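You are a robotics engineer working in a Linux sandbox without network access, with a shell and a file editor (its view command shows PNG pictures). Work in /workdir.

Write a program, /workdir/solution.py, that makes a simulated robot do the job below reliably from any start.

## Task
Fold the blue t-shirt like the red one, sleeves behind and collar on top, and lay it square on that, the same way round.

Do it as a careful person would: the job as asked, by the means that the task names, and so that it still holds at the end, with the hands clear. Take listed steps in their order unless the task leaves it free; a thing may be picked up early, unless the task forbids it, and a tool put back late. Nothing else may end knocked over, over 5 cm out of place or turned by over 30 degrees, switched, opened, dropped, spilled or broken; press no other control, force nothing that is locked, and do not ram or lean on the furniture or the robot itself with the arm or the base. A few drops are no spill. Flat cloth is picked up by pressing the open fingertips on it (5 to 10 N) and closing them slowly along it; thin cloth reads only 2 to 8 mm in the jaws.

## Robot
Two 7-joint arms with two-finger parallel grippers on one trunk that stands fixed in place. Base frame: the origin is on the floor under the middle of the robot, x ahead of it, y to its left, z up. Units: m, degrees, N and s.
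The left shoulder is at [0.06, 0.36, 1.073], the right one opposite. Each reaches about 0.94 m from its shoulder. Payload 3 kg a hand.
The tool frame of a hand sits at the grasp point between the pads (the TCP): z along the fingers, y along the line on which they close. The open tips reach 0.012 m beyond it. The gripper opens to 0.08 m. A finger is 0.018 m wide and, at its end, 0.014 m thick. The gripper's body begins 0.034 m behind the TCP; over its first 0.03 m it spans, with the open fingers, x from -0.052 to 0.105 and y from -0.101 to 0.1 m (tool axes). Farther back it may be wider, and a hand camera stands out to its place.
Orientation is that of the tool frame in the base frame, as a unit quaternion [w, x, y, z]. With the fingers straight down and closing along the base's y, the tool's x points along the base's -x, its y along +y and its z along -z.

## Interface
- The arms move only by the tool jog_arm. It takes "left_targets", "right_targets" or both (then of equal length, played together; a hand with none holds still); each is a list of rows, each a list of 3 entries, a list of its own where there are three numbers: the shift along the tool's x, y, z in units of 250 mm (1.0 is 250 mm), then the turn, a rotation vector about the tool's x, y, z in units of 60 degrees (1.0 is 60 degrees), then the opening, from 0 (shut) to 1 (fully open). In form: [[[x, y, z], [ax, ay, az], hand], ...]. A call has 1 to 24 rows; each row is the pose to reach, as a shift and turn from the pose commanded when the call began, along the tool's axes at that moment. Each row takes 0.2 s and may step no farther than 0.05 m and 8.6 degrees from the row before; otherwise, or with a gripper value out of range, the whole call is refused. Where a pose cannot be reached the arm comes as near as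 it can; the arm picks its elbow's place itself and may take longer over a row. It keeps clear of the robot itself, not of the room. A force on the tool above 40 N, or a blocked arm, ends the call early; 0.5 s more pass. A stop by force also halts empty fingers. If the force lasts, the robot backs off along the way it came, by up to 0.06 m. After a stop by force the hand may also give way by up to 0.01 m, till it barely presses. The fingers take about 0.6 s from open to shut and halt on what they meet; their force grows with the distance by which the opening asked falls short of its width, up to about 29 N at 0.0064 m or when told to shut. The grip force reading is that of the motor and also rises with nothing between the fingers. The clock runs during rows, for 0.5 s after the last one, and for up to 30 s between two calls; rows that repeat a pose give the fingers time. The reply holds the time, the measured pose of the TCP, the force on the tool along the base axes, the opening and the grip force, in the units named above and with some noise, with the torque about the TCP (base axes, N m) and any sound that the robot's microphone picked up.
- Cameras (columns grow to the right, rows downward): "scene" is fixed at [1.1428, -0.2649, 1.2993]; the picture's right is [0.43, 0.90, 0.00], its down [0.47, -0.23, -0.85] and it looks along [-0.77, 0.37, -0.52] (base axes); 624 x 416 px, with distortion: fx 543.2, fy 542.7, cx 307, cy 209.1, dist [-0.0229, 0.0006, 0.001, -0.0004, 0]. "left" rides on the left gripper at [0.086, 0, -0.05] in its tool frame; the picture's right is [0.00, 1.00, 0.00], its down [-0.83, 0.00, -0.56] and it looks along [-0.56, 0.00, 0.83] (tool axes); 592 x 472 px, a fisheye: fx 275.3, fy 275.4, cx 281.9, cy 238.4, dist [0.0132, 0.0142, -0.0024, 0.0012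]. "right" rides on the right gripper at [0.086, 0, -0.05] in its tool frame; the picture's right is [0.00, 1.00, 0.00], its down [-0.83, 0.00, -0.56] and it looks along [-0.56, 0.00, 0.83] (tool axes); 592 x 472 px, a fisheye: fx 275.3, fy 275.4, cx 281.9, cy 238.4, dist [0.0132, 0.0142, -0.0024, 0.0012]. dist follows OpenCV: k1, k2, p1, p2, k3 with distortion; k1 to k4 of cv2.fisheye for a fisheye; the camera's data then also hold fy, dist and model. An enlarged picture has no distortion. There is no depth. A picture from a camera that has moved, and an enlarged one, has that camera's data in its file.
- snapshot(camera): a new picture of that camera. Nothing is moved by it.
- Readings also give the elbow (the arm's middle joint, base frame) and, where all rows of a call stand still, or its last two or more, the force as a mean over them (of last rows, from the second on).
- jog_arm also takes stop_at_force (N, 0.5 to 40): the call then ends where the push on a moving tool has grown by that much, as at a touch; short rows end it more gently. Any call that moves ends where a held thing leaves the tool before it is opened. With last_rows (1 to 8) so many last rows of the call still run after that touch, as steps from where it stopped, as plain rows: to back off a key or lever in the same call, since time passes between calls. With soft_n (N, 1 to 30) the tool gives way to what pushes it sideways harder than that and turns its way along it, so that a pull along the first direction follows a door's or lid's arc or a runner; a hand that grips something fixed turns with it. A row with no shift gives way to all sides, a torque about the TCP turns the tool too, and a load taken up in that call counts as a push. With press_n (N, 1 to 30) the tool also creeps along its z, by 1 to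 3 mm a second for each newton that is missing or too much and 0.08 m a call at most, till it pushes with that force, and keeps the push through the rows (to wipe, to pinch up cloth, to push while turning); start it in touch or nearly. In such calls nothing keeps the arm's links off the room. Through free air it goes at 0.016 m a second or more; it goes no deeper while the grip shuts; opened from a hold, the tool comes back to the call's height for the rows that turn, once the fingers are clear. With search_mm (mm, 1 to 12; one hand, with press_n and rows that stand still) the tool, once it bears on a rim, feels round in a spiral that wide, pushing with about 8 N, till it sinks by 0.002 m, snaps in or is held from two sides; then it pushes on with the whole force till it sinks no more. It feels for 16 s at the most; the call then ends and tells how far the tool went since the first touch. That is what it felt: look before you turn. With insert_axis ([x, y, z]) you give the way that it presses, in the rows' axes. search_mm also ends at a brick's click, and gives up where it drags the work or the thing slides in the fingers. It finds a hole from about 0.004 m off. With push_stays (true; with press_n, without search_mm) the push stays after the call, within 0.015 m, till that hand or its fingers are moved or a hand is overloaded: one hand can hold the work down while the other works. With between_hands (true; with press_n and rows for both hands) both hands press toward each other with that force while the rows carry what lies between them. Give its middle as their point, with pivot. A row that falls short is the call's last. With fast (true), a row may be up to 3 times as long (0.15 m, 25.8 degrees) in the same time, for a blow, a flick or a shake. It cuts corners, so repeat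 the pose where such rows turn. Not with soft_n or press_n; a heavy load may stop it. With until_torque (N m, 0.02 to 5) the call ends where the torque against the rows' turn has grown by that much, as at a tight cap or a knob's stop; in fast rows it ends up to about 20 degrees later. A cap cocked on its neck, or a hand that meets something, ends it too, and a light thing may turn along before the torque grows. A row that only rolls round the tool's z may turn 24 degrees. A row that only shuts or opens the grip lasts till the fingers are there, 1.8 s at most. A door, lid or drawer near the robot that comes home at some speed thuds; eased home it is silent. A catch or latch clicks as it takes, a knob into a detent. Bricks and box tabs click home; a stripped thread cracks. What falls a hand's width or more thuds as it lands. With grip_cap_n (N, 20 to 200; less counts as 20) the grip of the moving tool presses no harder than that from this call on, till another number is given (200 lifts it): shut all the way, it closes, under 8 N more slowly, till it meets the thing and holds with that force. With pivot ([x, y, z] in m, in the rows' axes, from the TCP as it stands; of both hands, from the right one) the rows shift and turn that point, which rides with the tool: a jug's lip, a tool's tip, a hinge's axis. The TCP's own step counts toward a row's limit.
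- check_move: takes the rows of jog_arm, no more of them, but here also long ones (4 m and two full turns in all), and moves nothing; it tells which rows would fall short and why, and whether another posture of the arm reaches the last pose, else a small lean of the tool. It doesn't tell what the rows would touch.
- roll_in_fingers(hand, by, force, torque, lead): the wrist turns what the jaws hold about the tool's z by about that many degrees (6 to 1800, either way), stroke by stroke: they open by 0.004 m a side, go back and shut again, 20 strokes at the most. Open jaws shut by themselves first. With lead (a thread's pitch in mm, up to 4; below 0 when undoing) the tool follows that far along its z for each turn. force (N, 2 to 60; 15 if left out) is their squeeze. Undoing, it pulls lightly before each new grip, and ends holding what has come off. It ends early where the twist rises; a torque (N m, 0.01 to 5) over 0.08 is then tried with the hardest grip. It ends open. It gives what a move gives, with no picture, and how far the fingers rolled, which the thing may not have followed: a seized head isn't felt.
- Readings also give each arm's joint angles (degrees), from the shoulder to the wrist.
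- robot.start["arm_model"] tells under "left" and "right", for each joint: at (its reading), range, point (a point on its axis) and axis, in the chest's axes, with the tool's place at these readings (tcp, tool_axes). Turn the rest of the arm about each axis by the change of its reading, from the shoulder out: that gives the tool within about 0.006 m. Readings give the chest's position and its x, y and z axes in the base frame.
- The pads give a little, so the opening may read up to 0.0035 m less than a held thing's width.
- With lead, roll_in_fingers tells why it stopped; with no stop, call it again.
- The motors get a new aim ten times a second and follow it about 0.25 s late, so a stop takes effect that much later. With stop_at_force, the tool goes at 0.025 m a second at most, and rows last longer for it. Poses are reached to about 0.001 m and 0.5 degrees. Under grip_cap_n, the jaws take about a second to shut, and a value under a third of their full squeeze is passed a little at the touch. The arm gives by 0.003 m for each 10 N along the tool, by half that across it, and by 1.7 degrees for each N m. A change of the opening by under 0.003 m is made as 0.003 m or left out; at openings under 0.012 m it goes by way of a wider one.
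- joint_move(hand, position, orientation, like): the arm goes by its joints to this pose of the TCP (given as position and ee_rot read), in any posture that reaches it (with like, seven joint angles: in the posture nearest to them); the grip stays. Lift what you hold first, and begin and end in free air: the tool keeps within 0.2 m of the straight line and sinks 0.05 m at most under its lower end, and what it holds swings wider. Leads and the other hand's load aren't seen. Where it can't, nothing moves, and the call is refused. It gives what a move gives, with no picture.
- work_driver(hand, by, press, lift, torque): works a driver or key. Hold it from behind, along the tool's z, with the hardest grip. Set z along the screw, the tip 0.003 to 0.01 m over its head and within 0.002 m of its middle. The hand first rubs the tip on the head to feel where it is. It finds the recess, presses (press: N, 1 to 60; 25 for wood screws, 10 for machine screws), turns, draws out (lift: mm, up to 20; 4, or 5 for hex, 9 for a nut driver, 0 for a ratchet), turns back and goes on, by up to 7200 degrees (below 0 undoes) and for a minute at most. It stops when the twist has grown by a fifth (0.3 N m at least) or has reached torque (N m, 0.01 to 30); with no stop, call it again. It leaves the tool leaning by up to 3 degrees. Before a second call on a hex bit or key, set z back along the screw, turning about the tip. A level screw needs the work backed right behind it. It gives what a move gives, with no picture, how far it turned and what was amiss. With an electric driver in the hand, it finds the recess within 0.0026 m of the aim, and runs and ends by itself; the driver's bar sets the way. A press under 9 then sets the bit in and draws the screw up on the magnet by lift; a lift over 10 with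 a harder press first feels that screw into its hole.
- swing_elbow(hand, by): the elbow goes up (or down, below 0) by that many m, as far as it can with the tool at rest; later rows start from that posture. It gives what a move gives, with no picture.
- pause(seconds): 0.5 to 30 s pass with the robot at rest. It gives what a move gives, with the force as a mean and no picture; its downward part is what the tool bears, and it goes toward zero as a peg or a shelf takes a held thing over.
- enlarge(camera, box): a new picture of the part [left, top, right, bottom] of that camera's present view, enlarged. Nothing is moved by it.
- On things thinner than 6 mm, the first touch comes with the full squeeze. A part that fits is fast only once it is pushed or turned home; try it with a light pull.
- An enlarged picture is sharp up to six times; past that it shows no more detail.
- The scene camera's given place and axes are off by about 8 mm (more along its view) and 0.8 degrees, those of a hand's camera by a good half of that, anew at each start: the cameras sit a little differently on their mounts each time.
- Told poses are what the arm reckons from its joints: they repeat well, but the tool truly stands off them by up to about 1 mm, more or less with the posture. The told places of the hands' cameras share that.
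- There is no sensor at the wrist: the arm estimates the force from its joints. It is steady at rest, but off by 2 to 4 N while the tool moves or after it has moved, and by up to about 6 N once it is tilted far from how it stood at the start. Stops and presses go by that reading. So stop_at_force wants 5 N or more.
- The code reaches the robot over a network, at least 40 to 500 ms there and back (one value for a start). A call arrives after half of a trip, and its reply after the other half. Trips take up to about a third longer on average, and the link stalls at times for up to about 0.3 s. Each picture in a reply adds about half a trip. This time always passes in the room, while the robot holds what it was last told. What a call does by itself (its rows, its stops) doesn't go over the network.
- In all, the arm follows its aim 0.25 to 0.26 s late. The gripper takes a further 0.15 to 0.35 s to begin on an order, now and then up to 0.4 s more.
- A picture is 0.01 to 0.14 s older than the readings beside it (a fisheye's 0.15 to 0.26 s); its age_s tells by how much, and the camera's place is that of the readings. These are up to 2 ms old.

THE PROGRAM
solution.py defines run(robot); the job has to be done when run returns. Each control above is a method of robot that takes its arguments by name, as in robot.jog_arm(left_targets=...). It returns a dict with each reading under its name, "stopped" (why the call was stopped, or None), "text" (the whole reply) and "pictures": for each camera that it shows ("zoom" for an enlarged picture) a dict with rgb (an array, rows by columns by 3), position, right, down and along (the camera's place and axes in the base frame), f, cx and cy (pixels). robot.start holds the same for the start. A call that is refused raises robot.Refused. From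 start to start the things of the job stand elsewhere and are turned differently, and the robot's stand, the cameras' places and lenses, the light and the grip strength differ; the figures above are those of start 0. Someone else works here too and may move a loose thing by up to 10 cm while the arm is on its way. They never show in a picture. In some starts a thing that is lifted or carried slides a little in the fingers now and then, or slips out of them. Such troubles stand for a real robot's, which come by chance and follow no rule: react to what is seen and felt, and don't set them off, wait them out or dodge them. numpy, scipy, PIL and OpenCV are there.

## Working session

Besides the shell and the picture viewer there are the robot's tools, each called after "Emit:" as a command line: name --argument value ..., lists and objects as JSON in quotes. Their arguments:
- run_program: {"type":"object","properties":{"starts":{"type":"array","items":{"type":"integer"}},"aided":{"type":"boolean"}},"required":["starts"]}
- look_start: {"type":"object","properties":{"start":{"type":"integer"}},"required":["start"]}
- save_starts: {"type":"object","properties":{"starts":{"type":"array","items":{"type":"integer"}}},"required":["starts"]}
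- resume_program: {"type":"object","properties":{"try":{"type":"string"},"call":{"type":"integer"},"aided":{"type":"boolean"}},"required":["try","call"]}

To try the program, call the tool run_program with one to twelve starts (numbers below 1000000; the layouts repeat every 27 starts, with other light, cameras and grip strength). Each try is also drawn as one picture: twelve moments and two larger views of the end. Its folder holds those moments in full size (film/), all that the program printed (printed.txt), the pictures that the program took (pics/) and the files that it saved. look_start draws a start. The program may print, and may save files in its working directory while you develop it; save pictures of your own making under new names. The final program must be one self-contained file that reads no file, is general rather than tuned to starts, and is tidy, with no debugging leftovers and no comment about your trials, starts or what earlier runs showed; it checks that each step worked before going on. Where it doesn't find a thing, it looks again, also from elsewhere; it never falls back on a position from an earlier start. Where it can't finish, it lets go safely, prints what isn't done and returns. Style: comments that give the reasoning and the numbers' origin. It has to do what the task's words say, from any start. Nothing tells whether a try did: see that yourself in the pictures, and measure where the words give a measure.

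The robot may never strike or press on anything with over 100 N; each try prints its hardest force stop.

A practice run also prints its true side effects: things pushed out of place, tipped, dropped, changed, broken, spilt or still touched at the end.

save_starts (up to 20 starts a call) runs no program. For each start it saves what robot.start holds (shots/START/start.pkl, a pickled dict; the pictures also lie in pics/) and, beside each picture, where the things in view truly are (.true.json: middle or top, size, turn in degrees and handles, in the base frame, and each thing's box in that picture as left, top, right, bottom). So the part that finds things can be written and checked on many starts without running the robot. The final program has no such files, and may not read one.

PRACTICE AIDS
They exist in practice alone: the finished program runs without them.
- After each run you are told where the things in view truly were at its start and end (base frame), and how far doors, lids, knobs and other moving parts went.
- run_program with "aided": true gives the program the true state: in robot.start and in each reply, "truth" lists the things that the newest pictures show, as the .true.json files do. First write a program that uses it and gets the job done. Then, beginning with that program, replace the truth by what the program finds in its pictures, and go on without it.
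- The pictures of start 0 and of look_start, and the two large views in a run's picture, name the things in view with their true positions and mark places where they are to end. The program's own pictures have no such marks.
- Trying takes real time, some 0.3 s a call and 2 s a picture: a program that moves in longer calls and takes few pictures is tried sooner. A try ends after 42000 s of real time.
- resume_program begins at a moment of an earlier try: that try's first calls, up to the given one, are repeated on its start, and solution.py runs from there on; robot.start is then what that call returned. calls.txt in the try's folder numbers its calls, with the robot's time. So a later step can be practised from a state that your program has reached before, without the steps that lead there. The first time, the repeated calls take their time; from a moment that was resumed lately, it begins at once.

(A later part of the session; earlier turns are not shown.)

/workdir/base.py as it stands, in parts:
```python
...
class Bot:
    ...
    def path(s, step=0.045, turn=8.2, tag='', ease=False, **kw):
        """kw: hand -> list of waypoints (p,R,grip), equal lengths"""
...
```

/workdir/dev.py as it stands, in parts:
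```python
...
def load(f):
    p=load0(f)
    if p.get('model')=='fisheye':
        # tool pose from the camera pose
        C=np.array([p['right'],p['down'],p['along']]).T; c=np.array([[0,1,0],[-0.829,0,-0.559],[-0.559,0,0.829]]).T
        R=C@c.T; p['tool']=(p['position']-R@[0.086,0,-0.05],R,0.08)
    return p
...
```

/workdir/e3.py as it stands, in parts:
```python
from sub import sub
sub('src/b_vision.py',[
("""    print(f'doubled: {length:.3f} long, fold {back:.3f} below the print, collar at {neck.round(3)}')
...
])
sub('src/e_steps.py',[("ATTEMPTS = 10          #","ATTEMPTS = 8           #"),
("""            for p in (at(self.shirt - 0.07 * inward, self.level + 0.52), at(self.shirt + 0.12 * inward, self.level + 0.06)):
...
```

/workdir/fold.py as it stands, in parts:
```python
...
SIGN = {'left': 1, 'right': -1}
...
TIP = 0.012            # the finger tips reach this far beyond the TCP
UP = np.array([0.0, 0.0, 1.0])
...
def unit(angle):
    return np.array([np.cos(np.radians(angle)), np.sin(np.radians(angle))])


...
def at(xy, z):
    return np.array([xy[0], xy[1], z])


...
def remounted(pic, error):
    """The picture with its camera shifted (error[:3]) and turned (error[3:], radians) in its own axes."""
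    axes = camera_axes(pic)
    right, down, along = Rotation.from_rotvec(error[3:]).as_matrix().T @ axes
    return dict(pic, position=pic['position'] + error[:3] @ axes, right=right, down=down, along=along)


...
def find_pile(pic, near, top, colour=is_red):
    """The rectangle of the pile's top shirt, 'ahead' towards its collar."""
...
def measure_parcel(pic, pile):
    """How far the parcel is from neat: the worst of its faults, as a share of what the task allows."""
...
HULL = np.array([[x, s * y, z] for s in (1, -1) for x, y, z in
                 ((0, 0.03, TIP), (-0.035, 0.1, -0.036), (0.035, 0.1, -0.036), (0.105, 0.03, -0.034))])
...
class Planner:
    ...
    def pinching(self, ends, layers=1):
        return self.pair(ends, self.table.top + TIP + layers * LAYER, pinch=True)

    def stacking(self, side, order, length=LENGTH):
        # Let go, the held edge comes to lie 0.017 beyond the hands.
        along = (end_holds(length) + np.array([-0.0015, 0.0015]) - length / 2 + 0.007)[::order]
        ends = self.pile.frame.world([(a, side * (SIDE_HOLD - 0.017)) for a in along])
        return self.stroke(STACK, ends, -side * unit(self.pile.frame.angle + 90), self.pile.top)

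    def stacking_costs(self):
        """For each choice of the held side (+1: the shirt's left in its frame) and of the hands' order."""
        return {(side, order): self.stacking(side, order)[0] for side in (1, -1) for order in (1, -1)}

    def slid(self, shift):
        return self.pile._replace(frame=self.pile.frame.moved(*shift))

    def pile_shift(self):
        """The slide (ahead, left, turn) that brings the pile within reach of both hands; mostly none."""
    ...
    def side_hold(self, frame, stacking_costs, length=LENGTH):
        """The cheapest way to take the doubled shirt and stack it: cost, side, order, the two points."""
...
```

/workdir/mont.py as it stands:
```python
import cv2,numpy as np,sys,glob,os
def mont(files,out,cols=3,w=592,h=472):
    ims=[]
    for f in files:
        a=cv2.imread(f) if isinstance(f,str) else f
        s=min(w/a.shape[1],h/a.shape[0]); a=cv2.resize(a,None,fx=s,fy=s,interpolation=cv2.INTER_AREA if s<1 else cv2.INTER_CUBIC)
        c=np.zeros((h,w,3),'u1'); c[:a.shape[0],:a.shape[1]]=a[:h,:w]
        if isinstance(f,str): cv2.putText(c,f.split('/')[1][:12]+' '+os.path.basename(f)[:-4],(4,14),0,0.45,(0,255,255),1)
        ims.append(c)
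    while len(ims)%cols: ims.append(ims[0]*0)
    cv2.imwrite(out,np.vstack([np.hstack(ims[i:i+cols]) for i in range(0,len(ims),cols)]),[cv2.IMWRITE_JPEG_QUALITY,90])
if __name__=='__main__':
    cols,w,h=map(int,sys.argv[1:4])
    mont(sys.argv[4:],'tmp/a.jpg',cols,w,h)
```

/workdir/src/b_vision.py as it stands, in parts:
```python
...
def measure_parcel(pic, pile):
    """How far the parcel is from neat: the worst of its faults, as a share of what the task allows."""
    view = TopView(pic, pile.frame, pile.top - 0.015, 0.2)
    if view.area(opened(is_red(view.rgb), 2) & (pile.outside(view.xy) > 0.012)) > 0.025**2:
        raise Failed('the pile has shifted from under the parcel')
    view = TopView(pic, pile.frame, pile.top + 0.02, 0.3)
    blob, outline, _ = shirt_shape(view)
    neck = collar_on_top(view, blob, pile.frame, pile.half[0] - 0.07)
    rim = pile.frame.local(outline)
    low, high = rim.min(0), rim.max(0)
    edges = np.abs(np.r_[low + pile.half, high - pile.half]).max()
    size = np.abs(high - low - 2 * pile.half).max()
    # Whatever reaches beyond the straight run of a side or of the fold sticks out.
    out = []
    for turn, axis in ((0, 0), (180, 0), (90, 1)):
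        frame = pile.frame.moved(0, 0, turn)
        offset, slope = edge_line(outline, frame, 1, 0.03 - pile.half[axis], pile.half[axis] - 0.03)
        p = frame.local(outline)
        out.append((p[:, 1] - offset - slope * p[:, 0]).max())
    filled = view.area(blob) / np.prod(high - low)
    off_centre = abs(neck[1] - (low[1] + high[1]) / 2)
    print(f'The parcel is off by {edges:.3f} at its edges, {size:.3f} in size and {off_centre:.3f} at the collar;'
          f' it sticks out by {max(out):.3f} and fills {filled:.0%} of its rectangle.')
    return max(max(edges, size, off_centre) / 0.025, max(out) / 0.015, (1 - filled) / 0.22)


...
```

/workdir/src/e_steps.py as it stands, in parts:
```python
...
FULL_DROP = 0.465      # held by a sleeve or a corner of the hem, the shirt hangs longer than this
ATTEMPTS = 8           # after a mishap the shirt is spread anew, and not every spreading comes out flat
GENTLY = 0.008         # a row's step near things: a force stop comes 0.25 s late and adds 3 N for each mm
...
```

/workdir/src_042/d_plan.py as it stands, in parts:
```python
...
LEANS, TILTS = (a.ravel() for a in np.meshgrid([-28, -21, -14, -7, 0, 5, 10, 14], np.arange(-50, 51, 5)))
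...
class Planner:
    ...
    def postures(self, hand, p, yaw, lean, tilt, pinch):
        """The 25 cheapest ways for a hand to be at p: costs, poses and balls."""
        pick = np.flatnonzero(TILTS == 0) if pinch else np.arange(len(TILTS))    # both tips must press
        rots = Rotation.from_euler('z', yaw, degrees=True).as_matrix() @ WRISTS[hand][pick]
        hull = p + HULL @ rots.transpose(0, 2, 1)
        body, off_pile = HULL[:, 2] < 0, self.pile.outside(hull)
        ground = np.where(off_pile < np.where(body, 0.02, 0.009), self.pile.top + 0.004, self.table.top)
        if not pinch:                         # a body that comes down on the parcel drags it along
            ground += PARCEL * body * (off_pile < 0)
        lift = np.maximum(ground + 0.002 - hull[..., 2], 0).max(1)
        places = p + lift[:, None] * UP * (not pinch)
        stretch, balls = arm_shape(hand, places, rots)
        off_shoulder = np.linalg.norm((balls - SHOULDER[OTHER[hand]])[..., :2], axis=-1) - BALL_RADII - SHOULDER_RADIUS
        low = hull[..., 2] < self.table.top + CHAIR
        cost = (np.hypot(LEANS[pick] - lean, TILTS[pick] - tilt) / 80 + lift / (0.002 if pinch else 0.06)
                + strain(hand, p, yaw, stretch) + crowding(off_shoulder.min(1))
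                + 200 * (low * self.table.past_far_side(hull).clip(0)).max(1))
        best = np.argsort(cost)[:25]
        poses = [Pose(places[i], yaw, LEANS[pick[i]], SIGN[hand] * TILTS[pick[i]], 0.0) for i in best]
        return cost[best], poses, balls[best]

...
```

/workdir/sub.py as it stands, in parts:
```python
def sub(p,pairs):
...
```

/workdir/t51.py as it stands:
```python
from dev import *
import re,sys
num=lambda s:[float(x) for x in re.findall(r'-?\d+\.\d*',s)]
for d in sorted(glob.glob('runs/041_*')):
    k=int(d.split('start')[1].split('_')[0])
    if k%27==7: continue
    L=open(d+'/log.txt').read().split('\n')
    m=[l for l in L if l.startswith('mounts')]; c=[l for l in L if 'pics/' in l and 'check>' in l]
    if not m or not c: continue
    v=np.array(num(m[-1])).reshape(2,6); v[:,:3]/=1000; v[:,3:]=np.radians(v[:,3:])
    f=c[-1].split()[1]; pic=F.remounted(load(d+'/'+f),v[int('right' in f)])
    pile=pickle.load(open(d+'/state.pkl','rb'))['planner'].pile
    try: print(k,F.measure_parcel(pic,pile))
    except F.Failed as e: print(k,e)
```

View /workdir/tmp/a.jpg

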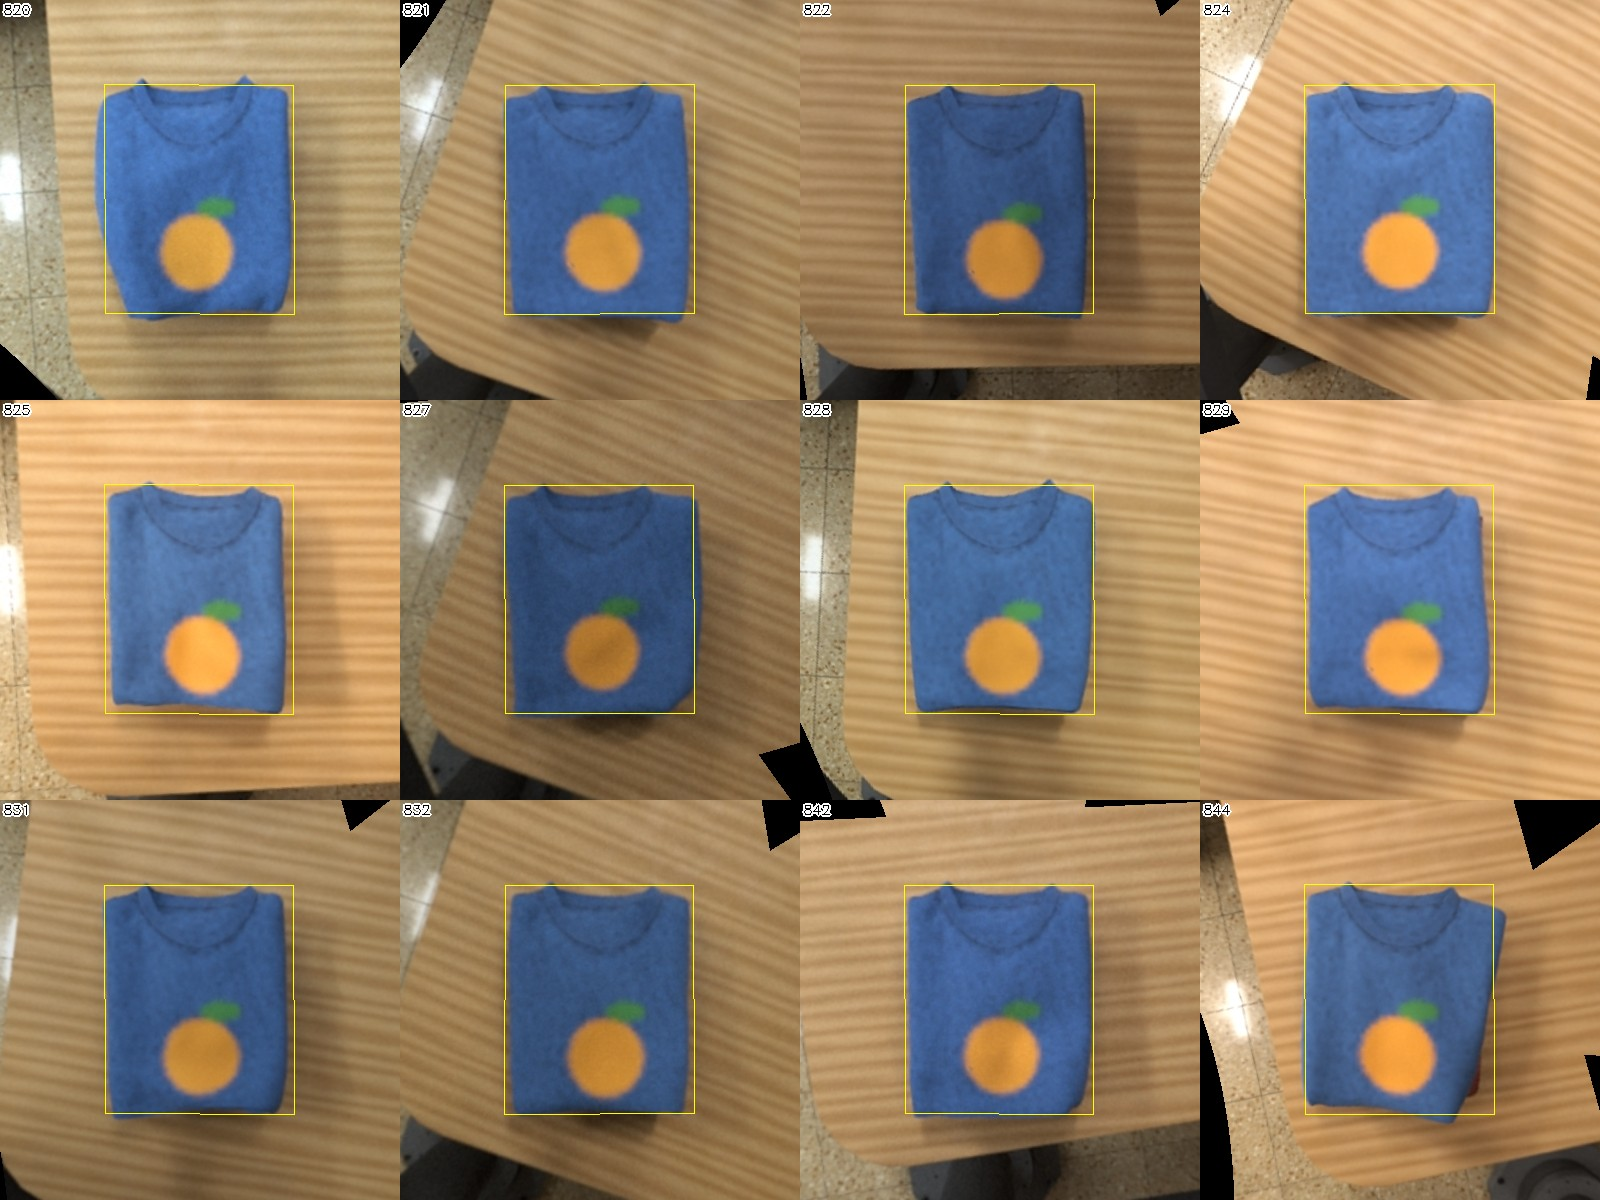

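```bash
cd /workdir && for r in 041_start817 038_start736; do grep "stack>" runs/$r/log.txt | grep -v "look\|slide" | sed 's/ e\[[^]]*\]//g; s/, /,/g' | cut -c1-230; echo; done; cat > t56.py <<'EOF'
from dev import *
np.set_printoptions(suppress=True,linewidth=200,precision=3)
for r,org in(('041_start817',None),('041_start787',None)):
    S=pickle.load(open(f'runs/{r}/state.pkl','rb')); pl=S['planner']; print(S['places'],pl.pile,pl.table)
    sh=pl.pile_shift(); print(sh); pl.pile=pl.slid(sh); print(pl.pile)
    c=pl.stacking_costs(); print(c); w=pl.side_hold(S['places'][1],c); print(w)
    for st in pl.stacking(w[1],w[2])[1]: print(*[(h[0],q.p.round(3).tolist(),round(q.yaw),int(q.lean),int(q.roll)) for h,q in st.items()])
    print([(h[0],q.p.round(3).tolist(),round(q.yaw),int(q.lean),int(q.roll)) for h,q in pl.pinching(w[3],2)[1].items()])
EOF
python3 t56.py
```

```text
127 [2029] t=247.0 stack>take>reach_out>unwind n0 l[0.68,0.419,1.06] F0.9 w0.0798 r[0.363,-0.57,1.091] F0.8 w0.0798 
128 [2031] t=249.3 stack>take>reach_out>unwind n0 l[0.68,0.42,1.06] F0.9 w0.0798 r[0.681,-0.419,1.06] F0.2 w0.0798 
129 [2033] t=252.1 stack>take>travel>move n7F l[0.685,0.012,0.951] F-0.3 w0.0521 r[0.583,-0.235,0.952] F1.9 w0.0521 
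130 [2036] t=256.8 stack>take>travel>move n17 l[0.664,-0.037,0.831] F1.0 w0.0521 r[0.602,-0.188,0.833] F1.3 w0.0521 
131 [2037] t=258.0 stack>take>raise_elbows n0 l[0.664,-0.037,0.832] F-0.1 w0.0521 r[0.602,-0.188,0.833] F1.4 w0.0521 
132 [2038] t=258.9 stack>take>raise_elbows n0 l[0.663,-0.038,0.831] F-0.3 w0.0521 r[0.602,-0.188,0.833] F1.4 w0.0521 
   133 pics/160_left.png stack>take>picture [[0.624,-0.022,0.732],[0.89,-0.128,0.732],[0.899,-0.186,0.731],[0.588,-0.043,0.731]] [0.769,-0.026,0.732] 0.52 0.762
   134 pics/161_right.png stack>take>picture [[0.624,-0.022,0.732],[0.89,-0.128,0.732],[0.899,-0.186,0.731],[0.588,-0.043,0.731]] [0.769,-0.026,0.732] 0.52 0.762
135 [2055] t=262.0 stack>take>move n10 l[0.664,-0.036,0.76] F1.9 w0.0521 r[0.603,-0.189,0.759] F1.1 w0.0521 
136 [2095] t=263.4 stack>take>press>stay n4 l[0.664,-0.037,0.751] F2.7 w0.0521 r[0.603,-0.189,0.749] F1.2 w0.0521 
137 [2147] t=264.9 stack>take>press>stay n4 l[0.664,-0.037,0.747] F7.6 w0.0521 r[0.603,-0.188,0.747] F10.0 w0.0521 
138 [2198] t=266.3 stack>take>press>stay n4 l[0.665,-0.038,0.747] F9.0 w0.0521 r[0.603,-0.188,0.747] F9.4 w0.0521 
139 [2507] t=273.5 stack>take>stay n2 l[0.665,-0.038,0.747] F9.2 w0.0068 r[0.604,-0.188,0.746] F10.9 w0.0084 
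140 [2716] t=279.0 stack>carry_and_lay>move n24F l[0.77,0.164,1.131] F-0.9 w0.0065 r[0.607,0.195,1.129] F-1.1 w0.0049 
   141 pics/169_left.png stack>picture [[0.772,0.16,1.061],[0.773,0.178,0.882],[0.729,0.147,0.804],[0.721,0.187,0.995]] [0.81,0.137,1.055] 0.09 1.138
   142 pics/170_right.png stack>picture [[0.771,0.16,1.061],[0.772,0.178,0.882],[0.728,0.146,0.804],[0.721,0.187,0.995]] [0.81,0.137,1.054] 0.1 1.138
143 [2839] t=282.2 stack>move n9 l[0.74,0.016,0.957] F-0.2 w0.0065 r[0.576,0.046,0.958] F0.8 w0.0049 
144 [2963] t=284.6 stack>move n9 l[0.774,0.199,0.799] F-1.3 w0.0065 r[0.613,0.23,0.795] F8.3 w0.0049 
145 [3077] t=286.8 stack>release>stay n1 l[0.774,0.199,0.798] F-1.3 w0.0274 r[0.612,0.231,0.798] F2.1 w0.0277 
146 [3126] t=287.9 stack>release>raise_elbows n0 l[0.774,0.199,0.798] F-0.6 w0.0274 r[0.612,0.231,0.797] F2.5 w0.0277 
147 [3162] t=288.9 stack>release>raise_elbows n0 l[0.774,0.199,0.798] F-0.5 w0.0274 r[0.612,0.231,0.798] F2.5 w0.0277 
148 [3208] t=290.4 stack>release>move n3 l[0.808,0.221,0.911] F-1.6 w0.0274 r[0.578,0.219,0.909] F0.7 w0.0281 

110 [1857] t=227.3 stack>take>travel>move n6F l[0.69,0.007,0.95] F0.5 w0.0517 r[0.582,-0.237,0.948] F0.1 w0.052 
111 [1859] t=231.3 stack>take>travel>move n16 l[0.67,-0.039,0.832] F0.2 w0.0517 r[0.602,-0.19,0.832] F0.6 w0.052 
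112 [1860] t=232.3 stack>take>raise_elbows n0 l[0.67,-0.039,0.832] F-1.1 w0.0517 r[0.602,-0.19,0.832] F0.5 w0.052 
113 [1861] t=233.8 stack>take>raise_elbows n0 l[0.67,-0.039,0.832] F-0.4 w0.0517 r[0.602,-0.189,0.833] F-0.1 w0.052 
   114 pics/138_left.png stack>take>picture [[0.61,-0.006,0.732],[0.899,-0.133,0.732],[0.9,-0.209,0.731],[0.578,-0.057,0.731]] [0.77,-0.038,0.732] 0.53 0.754
   115 pics/139_right.png stack>take>picture [[0.61,-0.006,0.732],[0.899,-0.133,0.732],[0.9,-0.209,0.731],[0.578,-0.057,0.731]] [0.77,-0.038,0.732] 0.53 0.754
116 [1897] t=237.6 stack>take>move n10 l[0.671,-0.038,0.759] F-0.9 w0.0517 r[0.602,-0.19,0.759] F0.9 w0.052 
117 [1935] t=239.0 stack>take>press>stay n4 l[0.671,-0.04,0.748] F5.0 w0.0517 r[0.602,-0.19,0.748] F4.3 w0.052 
118 [1983] t=240.4 stack>take>press>stay n4 l[0.671,-0.04,0.748] F8.2 w0.0517 r[0.603,-0.19,0.747] F7.4 w0.052 
119 [2186] t=247.1 stack>take>stay n2 l[0.671,-0.041,0.748] F8.2 w0.0083 r[0.603,-0.189,0.747] F7.9 w0.0085 
120 [2370] t=252.6 stack>carry_and_lay>move n24F l[0.792,0.158,1.133] F0.7 w0.0078 r[0.626,0.178,1.134] F-2.1 w0.0073 
   121 pics/146_left.png stack>picture [[0.802,0.162,1.067],[0.806,0.184,0.89],[0.746,0.127,0.811],[0.737,0.184,0.998]] [0.834,0.156,1.053] 0.11 1.143
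   122 pics/147_right.png stack>picture [[0.802,0.162,1.067],[0.806,0.18,0.889],[0.746,0.126,0.811],[0.738,0.185,0.998]] [0.833,0.157,1.053] 0.11 1.143
123 [2467] t=255.6 stack>move n9 l[0.773,0.009,0.958] F0.1 w0.0078 r[0.606,0.03,0.957] F0.3 w0.0073 
124 [2638] t=258.9 stack>move n9 l[0.796,0.195,0.799] F-0.8 w0.0078 r[0.63,0.217,0.796] F6.8 w0.0076 
125 [2794] t=262.6 stack>release>stay n1 l[0.796,0.195,0.799] F-0.9 w0.0278 r[0.63,0.217,0.798] F0.4 w0.0283 
126 [2841] t=264.1 stack>release>move n3 l[0.824,0.225,0.91] F1.1 w0.0278 r[0.597,0.208,0.909] F1.1 w0.0285 

(Frame(origin=array([ 0.804, -0.031]), angle=np.float64(0.0)), Frame(origin=array([ 0.684, -0.241]), angle=np.float64(67.5))) Slab(frame=Frame(origin=array([0.783, 0.402]), angle=np.float64(-17.762560473770353)), half=array([0.113, 0.09 ]), top=np.float64(0.7669)) Slab(frame=Frame(origin=array([0.855, 0.133]), angle=np.float64(0.0)), half=array([0.277, 0.419]), top=np.float64(0.7303999999999999))
[ 0.015 -0.28  12.   ]
Slab(frame=Frame(origin=array([0.712, 0.131]), angle=np.float64(-5.762560473770353)), half=array([0.113, 0.09 ]), top=np.float64(0.7669))
{(1, 1): np.float64(10.650964786758733), (1, -1): np.float64(0.8653531935100696), (-1, 1): np.float64(7.719527983894097), (-1, -1): np.float64(0.9291415585119578)}
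(np.float64(3.620424380485028), 1, -1, array([[ 0.667, -0.036],
       [ 0.604, -0.189]]))
('l', [0.792, 0.162, 1.137], 174, -7, 30) ('r', [0.625, 0.179, 1.137], -6, 14, 35)
('l', [0.792, 0.162, 1.102], 174, 0, 30) ('r', [0.625, 0.179, 1.102], -6, 10, 25)
('l', [0.783, 0.073, 1.017], 174, 0, 30) ('r', [0.616, 0.09, 1.017], -6, 14, 15)
('l', [0.777, 0.013, 0.957], 174, 0, 30) ('r', [0.61, 0.03, 0.957], -6, 10, 15)
('l', [0.78, 0.043, 0.922], 174, 5, 35) ('r', [0.613, 0.06, 0.922], -6, 14, 5)
('l', [0.789, 0.133, 0.842], 174, 5, 40) ('r', [0.622, 0.15, 0.842], -6, 14, 5)
('l', [0.796, 0.2, 0.798], 174, 5, 30) ('r', [0.629, 0.217, 0.791], -6, 14, 10)
[('l', [0.667, -0.036, 0.752], 248, 5, 0), ('r', [0.604, -0.189, 0.752], 68, 0, 0)]
(Frame(origin=array([ 0.711, -0.04 ]), angle=np.float64(45.0)), Frame(origin=array([ 0.563, -0.146]), angle=np.float64(45.0))) Slab(frame=Frame(origin=array([0.469, 0.282]), angle=np.float64(75.76976459413865)), half=array([0.115, 0.092]), top=np.float64(0.7664)) Slab(frame=Frame(origin=array([0.652, 0.135]), angle=np.float64(-45.0)), half=array([0.419, 0.277]), top=np.float64(0.7309))
[0. 0. 0.]
Slab(frame=Frame(origin=array([0.469, 0.282]), angle=np.float64(75.76976459413865)), half=array([0.115, 0.092]), top=np.float64(0.7664))
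{(1, 1): np.float64(20.98191427704295), (1, -1): np.float64(0.2526022794607184), (-1, 1): np.float64(10.1600841167764), (-1, -1): np.float64(0.24557370639048845)}
(np.float64(0.2526022794607184), 1, -1, array([[ 0.626,  0.049],
       [ 0.509, -0.067]]))
('l', [0.45, 0.367, 1.136], 256, 10, 0) ('r', [0.409, 0.204, 1.136], 76, 10, 0)
('l', [0.45, 0.367, 1.101], 256, 10, 0) ('r', [0.409, 0.204, 1.101], 76, 10, 0)
('l', [0.538, 0.345, 1.016], 256, 10, 0) ('r', [0.496, 0.182, 1.016], 76, 10, 0)
('l', [0.596, 0.33, 0.956], 256, 10, 0) ('r', [0.554, 0.167, 0.956], 76, 10, 0)
('l', [0.567, 0.337, 0.921], 256, 10, 10) ('r', [0.525, 0.174, 0.921], 76, 14, -10)
('l', [0.479, 0.359, 0.841], 256, 10, 30) ('r', [0.438, 0.196, 0.841], 76, 10, -30)
('l', [0.413, 0.376, 0.798], 256, 10, 30) ('r', [0.372, 0.213, 0.798], 76, 10, -30)
[('l', [0.626, 0.049, 0.753], 225, 10, 0), ('r', [0.509, -0.067, 0.753], 45, 10, 0)]
```

```bash
cd /workdir && cat t42.py | head -30; (time python3 t42.py > tmp/plan_old.txt) 2>&1 | grep real; cat > e4.py <<'EOF'
from sub import sub
sub('src/d_plan.py',[
("""        hull = p + HULL @ rots.transpose(0, 2, 1)
""","""        # The cloth hangs from the tips, so these keep their place if the hand is tilted otherwise than asked.
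        swing = SIGN[hand] * TIP * (unit(tilt)[1] - unit(TILTS[pick])[1])
        places = p + swing[:, None] * at(unit(yaw + 90), 0)
        hull = places[:, None] + HULL @ rots.transpose(0, 2, 1)
"""),
("        places = p + lift[:, None] * UP * (not pinch)\n","        places += lift[:, None] * UP * (not pinch)\n")])
sub('src/b_vision.py',[
("""        out.append((p[:, 1] - offset - slope * p[:, 0]).max())
""","""        out.append((p[:, 1] - offset - slope * p[:, 0]).max())
        # A slanting side is farthest from the pile's edge at one of its ends.
        edges = max(edges, abs(offset - pile.half[1 - axis]) + abs(slope) * pile.half[axis])
""")])
sub('src/e_steps.py',[("ATTEMPTS = 8           #","ATTEMPTS = 12          #")])
EOF
python3 e4.py && python3 -c "import dev" && python3 t42.py > tmp/plan_new.txt; diff tmp/plan_old.txt tmp/plan_new.txt | cut -c1-200 | sort -s -k2,2n | grep '^[<>]'; python3 t51.py
```

```text
from dev import *
import sys,time,fold_old as O
def planner(M,k,jit=None):
    fs=sorted(f for f in glob.glob('runs/*/state.pkl') if int(f.split('start')[1].split('/')[0].split('_')[0])%27==k)
    for f in fs[::-1]:
        try: P=pickle.load(open(f,'rb'))['planner']
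        except Exception: continue
        if P is not None: break
    r=truth(k)[1]; ang=F.wrap(r['yaw']+90+0.5); j=np.zeros(6) if jit is None else np.random.default_rng(jit).normal(0,1,6)
    T=P.table
    return M.Planner(M.Slab(M.Frame(T.frame.origin+0.004*j[:2],T.frame.angle),T.half,T.top),M.Slab(M.Frame(np.array(r['centre'][:2])+0.002*j[3:5],ang+j[5]),P.pile.half,0.77))
def gap(st):
    b={h:F.arm_shape(h,q.p,F.orient(q.yaw,q.lean,q.roll)) for h,q in st.items()}
    g=(np.linalg.norm(b['left'][1][:,None]-b['right'][1],axis=-1)-F.BALL_RADII-F.BALL_RADII[:,None]).min()
    s=min((np.linalg.norm((b[h][1]-F.SHOULDER[F.OTHER[h]])[:,:2],axis=-1)-F.BALL_RADII-F.SHOULDER_RADIUS).min() for h in b)
    return g,s,-max(v[0] for v in b.values())
def G(sts): return '('+' '.join(f'{int(1000*x):3d}' for x in np.min([gap(s) for s in sts],0)*[1,1,-1])+')'
def fr(f): return f'[{f.origin[0]:.2f} {f.origin[1]:5.2f} {f.angle:4.0f}]'
def report(M,k,jit=None):
    P=planner(M,k,jit); t=time.time(); sh=P.pile_shift(); c1,f1=P.place_to_spread(); c2,f2=P.place_to_halve(sh); t=time.time()-t
    Q=M.Planner(P.table,P.slid(sh)); c,side,order,ends=Q.side_hold(f2.moved(0.01),Q.stacking_costs()); cs,sts=Q.stacking(side,order)
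    print(f"{k:2d} {'new' if M is F else 'old'} {t:2.0f}s sp {c1:.1f}{fr(f1)}{G(P.spreading(f1,0.45)[1])} ha {c2:.1f}{fr(f2)}{G(P.halving(f2)[1])} st {side:2d},{order:2d} pin{G([Q.pinching(ends,2)[1]])} {cs:.1f}{G(sts)}",*[f'{int(q.lean)}/{int(q.roll)}/{int(1000*(q.p[2]-0.794))}' for q in sts[-1].values()],fr(Q.pile.frame) if sh.any() else '',flush=True)
if __name__=='__main__':
    for k in eval(sys.argv[1]):
        if len(sys.argv)>2:
            for j in range(int(sys.argv[2])): report(F,k,j)
        else: report(O,k); report(F,k)
real	0m1.460s
The parcel is off by 0.014 at its edges, 0.010 in size and 0.011 at the collar; it sticks out by 0.002 and fills 92% of its rectangle.
787 0.5476253048682053
The parcel is off by 0.016 at its edges, 0.010 in size and 0.014 at the collar; it sticks out by 0.004 and fills 92% of its rectangle.
788 0.6480818730105283
The parcel is off by 0.018 at its edges, 0.013 in size and 0.001 at the collar; it sticks out by 0.007 and fills 91% of its rectangle.
793 0.7204092673432424
The parcel is off by 0.013 at its edges, 0.009 in size and 0.007 at the collar; it sticks out by 0.005 and fills 91% of its rectangle.
798 0.5027922626261392
The parcel is off by 0.009 at its edges, 0.010 in size and 0.006 at the collar; it sticks out by 0.003 and fills 93% of its rectangle.
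799 0.4000739733457026
802 the pile has shifted from under the parcel
The parcel is off by 0.009 at its edges, 0.011 in size and 0.008 at the collar; it sticks out by 0.005 and fills 89% of its rectangle.
808 0.5130875252282835
The parcel is off by 0.007 at its edges, 0.010 in size and 0.007 at the collar; it sticks out by 0.006 and fills 93% of its rectangle.
809 0.4096199592587657
The parcel is off by 0.011 at its edges, 0.015 in size and 0.009 at the collar; it sticks out by 0.005 and fills 90% of its rectangle.
815 0.5837774801254403Traceback (most recent call last):
  File "/workdir/t42.py", line 24, in <module>
    for k in eval(sys.argv[1]):
                  ~~~~~~~~^^^
IndexError: list index out of range
```

```bash
cd /workdir && cp good_042.py fold_old.py && (python3 t42.py "range(0,14)" > tmp/p1.txt & python3 t42.py "range(14,27)" > tmp/p2.txt; wait); cat tmp/p1.txt tmp/p2.txt | cut -c1-200
```

```text
Still running in the background as job /tmp/bash_jobs.1000/7c48ec6c078c (pid 8720).
```

```bash
cd /workdir && cat > t57.py <<'EOF'
from dev import *
import re,sys,io,contextlib,fold_old as O
num=lambda s:[float(x) for x in re.findall(r'-?\d+\.\d*',s)]
R=[]
for d in sorted(glob.glob('runs/0*_start*')):
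    run=int(d[5:8]); k=int(d.split('start')[1].split('_')[0])
    if run<26 or not os.path.exists(d+'/log.txt'): continue
    L=open(d+'/log.txt').read().split('\n')
    m=[l for l in L if l.startswith('mounts')]; c=[i for i,l in enumerate(L) if 'pics/' in l and 'check>' in l]
    if not m or not c or k==802: continue
    v=np.array(num(m[0])).reshape(2,6); v[:,:3]/=1000; v[:,3:]=np.radians(v[:,3:])
    G=lambda l:F.remounted(load(d+'/'+l.split()[1]),v[int('right' in l.split()[1])])
    i=c[0]
    if not os.path.exists(d+'/'+L[i].split()[1]): continue
    pic=G(L[i]); pl=pickle.load(open(d+'/state.pkl','rb'))['planner']
    pp=G([l for l in L[:i] if 'pics/' in l and 'look_at_pile' in l][-1])
    S=[s for s in pickle.load(open(d+'/snaps.pkl','rb')) if s[0]==L[i].split()[1]][0][2]['truth']
    T={t['name']:t for t in S}
    pile=F.find_pile(pp,np.array(T['blue t-shirt']['centre']),pl.pile.top)
    with contextlib.redirect_stdout(io.StringIO()): R.append((round(F.measure_parcel(pic,pile),2),round(O.measure_parcel(pic,pile),2),k,k%27))
print(*[f'{a}/{b}:{k}L{l}' for a,b,k,l in sorted(R)[::-1]])
EOF
python3 t57.py
```

```text
1.29/1.29:439L7 1.25/1.25:717L15 1.21/1.21:547L7 1.16/0.9:655L7 1.09/0.84:520L7 1.06/0.96:437L5 1.01/0.79:817L7 0.99/0.91:628L7 0.94/0.94:695L20 0.83/0.65:493L7 0.8/0.56:707L5 0.76/0.59:682L7 0.74/0.72:466L7 0.73/0.37:694L19 0.72/0.72:790L7 0.72/0.72:771L15 0.72/0.65:793L10 0.68/0.68:775L19 0.65/0.65:680L5 0.64/0.55:450L18 0.64/0.54:788L5 0.62/0.54:709L7 0.61/0.61:815L5 0.6/0.6:759L3 0.6/0.49:772L16 0.55/0.55:601L7 0.55/0.44:787L4 0.54/0.54:748L19 0.54/0.47:545L5 0.53/0.53:808L25 0.52/0.52:736L7 0.52/0.51:734L5 0.5/0.39:798L15 0.49/0.49:744L15 0.49/0.49:447L15 0.49/0.48:756L0 0.48/0.36:454L22 0.48/0.34:779L23 0.46/0.45:456L24 0.45/0.45:809L26 0.45/0.45:690L15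 0.43/0.43:451L19 0.42/0.33:758L2 0.42/0.33:444L12 0.4/0.4:799L16 0.38/0.37:757L1 0.37/0.36:769L13 0.28/0.28:453L21 0.25/0.25:449L17
```

```bash
cd /workdir && cat tmp/p1.txt tmp/p2.txt | sed 's/  */ /g' | awk '{k=$1} k==5||k==7||k==10||k==15||k==19||k==20||k==14||k==16||k==17||k==0' | cut -c1-200; cat tmp/p1.txt tmp/p2.txt | python3 -c "
import sys,re
L=sys.stdin.read().split('\n')[:-1]
for a,b in zip(L[::2],L[1::2]):
    f=lambda s:(re.findall(r'\[[^]]*\]',s),re.findall(r'st +(-?\d, ?-?\d)',s))
    if f(a)!=f(b): print('DIFF',a[:2],f(a),f(b))
"
```

```text
 0 old 30s sp 0.4[0.75 -0.03 45](133 207 694) ha 0.4[0.63 -0.15 45]( 42 266 693) st 1,-1 pin( 34 377 645) 0.2( 39 61 632) 10/30/7 10/-20/0 
 0 new 33s sp 0.4[0.75 -0.03 45](134 207 694) ha 0.4[0.63 -0.15 45]( 43 266 694) st 1,-1 pin( 34 377 645) 0.3( 40 49 642) 10/30/7 10/-25/5 
 5 old 40s sp 1.3[0.56 -0.42 -8](147 102 676) ha 0.5[0.37 -0.43 -8]( 89 41 693) st 1, 1 pin( 49 43 688) 0.3( 41 74 584) 14/-20/0 10/30/7 
 5 new 36s sp 1.3[0.56 -0.42 -8](147 102 679) ha 0.5[0.37 -0.43 -8]( 89 43 692) st 1, 1 pin( 49 43 688) 0.3( 41 74 584) 14/-25/5 10/30/7 
 7 old 45s sp 0.0[0.80 -0.03 0](234 441 615) ha 3.7[0.68 -0.24 68]( 38 189 696) st 1,-1 pin( 1 394 642) 0.8( 28 252 694) 5/30/7 14/10/0 [0.71 0.14 -6]
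 7 new 58s sp 0.0[0.80 -0.03 0](234 441 615) ha 3.4[0.68 -0.24 68]( 40 189 695) st 1,-1 pin( 1 394 642) 0.8( 26 245 693) 5/30/7 14/10/0 [0.69 0.14 -10]
10 old 32s sp 0.1[0.69 0.04 45](185 239 687) ha 0.3[0.53 -0.05 45]( 60 280 669) st -1,-1 pin( 38 422 692) 0.3( 41 40 629) 10/-30/7 14/20/0 
10 new 30s sp 0.1[0.69 0.04 45](185 239 687) ha 0.3[0.53 -0.05 45]( 60 280 669) st -1,-1 pin( 38 422 692) 0.3( 41 39 627) 10/-30/7 14/25/5 
14 old 32s sp 0.2[0.72 -0.08 45](166 162 693) ha 0.3[0.56 -0.22 45]( 46 177 644) st 1,-1 pin( 41 391 618) 0.2( 47 126 496) 10/30/7 10/-30/7 
14 new 29s sp 0.2[0.72 -0.08 45](166 162 693) ha 0.3[0.56 -0.22 45]( 46 177 644) st 1,-1 pin( 41 391 618) 0.2( 47 126 496) 10/30/7 10/-30/7 
15 old 30s sp 0.7[0.55 -0.45 0](120 40 643) ha 0.3[0.37 -0.42 0]( 61 50 692) st 1, 1 pin( 49 41 669) 0.3( 38 108 620) 10/-20/0 14/20/0 
15 new 29s sp 0.7[0.55 -0.45 0](120 41 643) ha 0.3[0.37 -0.42 0]( 60 50 692) st 1, 1 pin( 49 41 669) 0.3( 40 108 634) 14/-25/5 10/30/7 
16 old 29s sp 0.1[0.71 -0.10 45](157 140 676) ha 0.3[0.56 -0.21 45]( 48 182 640) st 1,-1 pin( 40 385 608) 0.2( 42 69 544) 10/30/7 10/-30/7 
16 new 31s sp 0.1[0.71 -0.10 45](157 140 676) ha 0.3[0.56 -0.21 45]( 48 182 640) st 1,-1 pin( 40 385 608) 0.2( 42 69 544) 10/30/7 10/-30/7 
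17 old 32s sp 0.2[0.71 0.01 45](179 222 691) ha 0.3[0.57 -0.08 45]( 61 281 687) st 1,-1 pin( 28 300 564) 0.2( 42 48 595) 10/30/7 10/-20/0 
17 new 26s sp 0.2[0.71 0.01 45](179 222 691) ha 0.4[0.57 -0.08 45]( 61 281 687) st 1,-1 pin( 28 300 564) 0.3( 42 41 595) 10/30/7 14/-25/5 
19 old 35s sp 1.7[0.51 -0.45 0](130 41 616) ha 1.0[0.36 -0.43 -8]( 89 62 695) st 1, 1 pin( 49 40 686) 0.6( 21 122 626) 10/-30/7 14/15/0 
19 new 39s sp 1.7[0.51 -0.45 0](130 43 616) ha 1.0[0.36 -0.43 -8]( 89 62 693) st 1, 1 pin( 49 40 686) 0.6( 25 123 626) 10/-30/7 14/20/3 
20 old 30s sp 0.1[0.68 0.10 45](217 283 693) ha 0.4[0.56 -0.00 45]( 61 331 691) st -1,-1 pin( 34 406 692) 0.3( 40 39 688) 10/-30/7 14/20/0 
20 new 23s sp 0.1[0.68 0.10 45](217 283 693) ha 0.4[0.56 -0.00 45]( 61 331 690) st -1,-1 pin( 34 406 692) 0.3( 40 43 686) 10/-30/7 14/25/5 
DIFF  7 (['[0.80 -0.03    0]', '[0.68 -0.24   68]', '[0.71  0.14   -6]'], ['1,-1']) (['[0.80 -0.03    0]', '[0.68 -0.24   68]', '[0.69  0.14  -10]'], ['1,-1'])
```

```bash
cd /workdir && cp fold.py solution.py && cp -r src src_043 && diff good_042.py solution.py; awk 'length>120' solution.py
```

```text
526a527,528
>         # A slanting side is farthest from the pile's edge at one of its ends.
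>         edges = max(edges, abs(offset - pile.half[1 - axis]) + abs(slope) * pile.half[axis])
829c831,834
<         hull = p + HULL @ rots.transpose(0, 2, 1)
---
>         # The cloth hangs from the tips, so these keep their place if the hand is tilted otherwise than asked.
>         swing = SIGN[hand] * TIP * (unit(tilt)[1] - unit(TILTS[pick])[1])
>         places = p + swing[:, None] * at(unit(yaw + 90), 0)
>         hull = places[:, None] + HULL @ rots.transpose(0, 2, 1)
835c840
<         places = p + lift[:, None] * UP * (not pinch)
---
>         places += lift[:, None] * UP * (not pinch)
1047c1052
< ATTEMPTS = 8           # after a mishap the shirt is spread anew, and not every spreading comes out flat
---
> ATTEMPTS = 12          # after a mishap the shirt is spread anew, and not every spreading comes out flat
```

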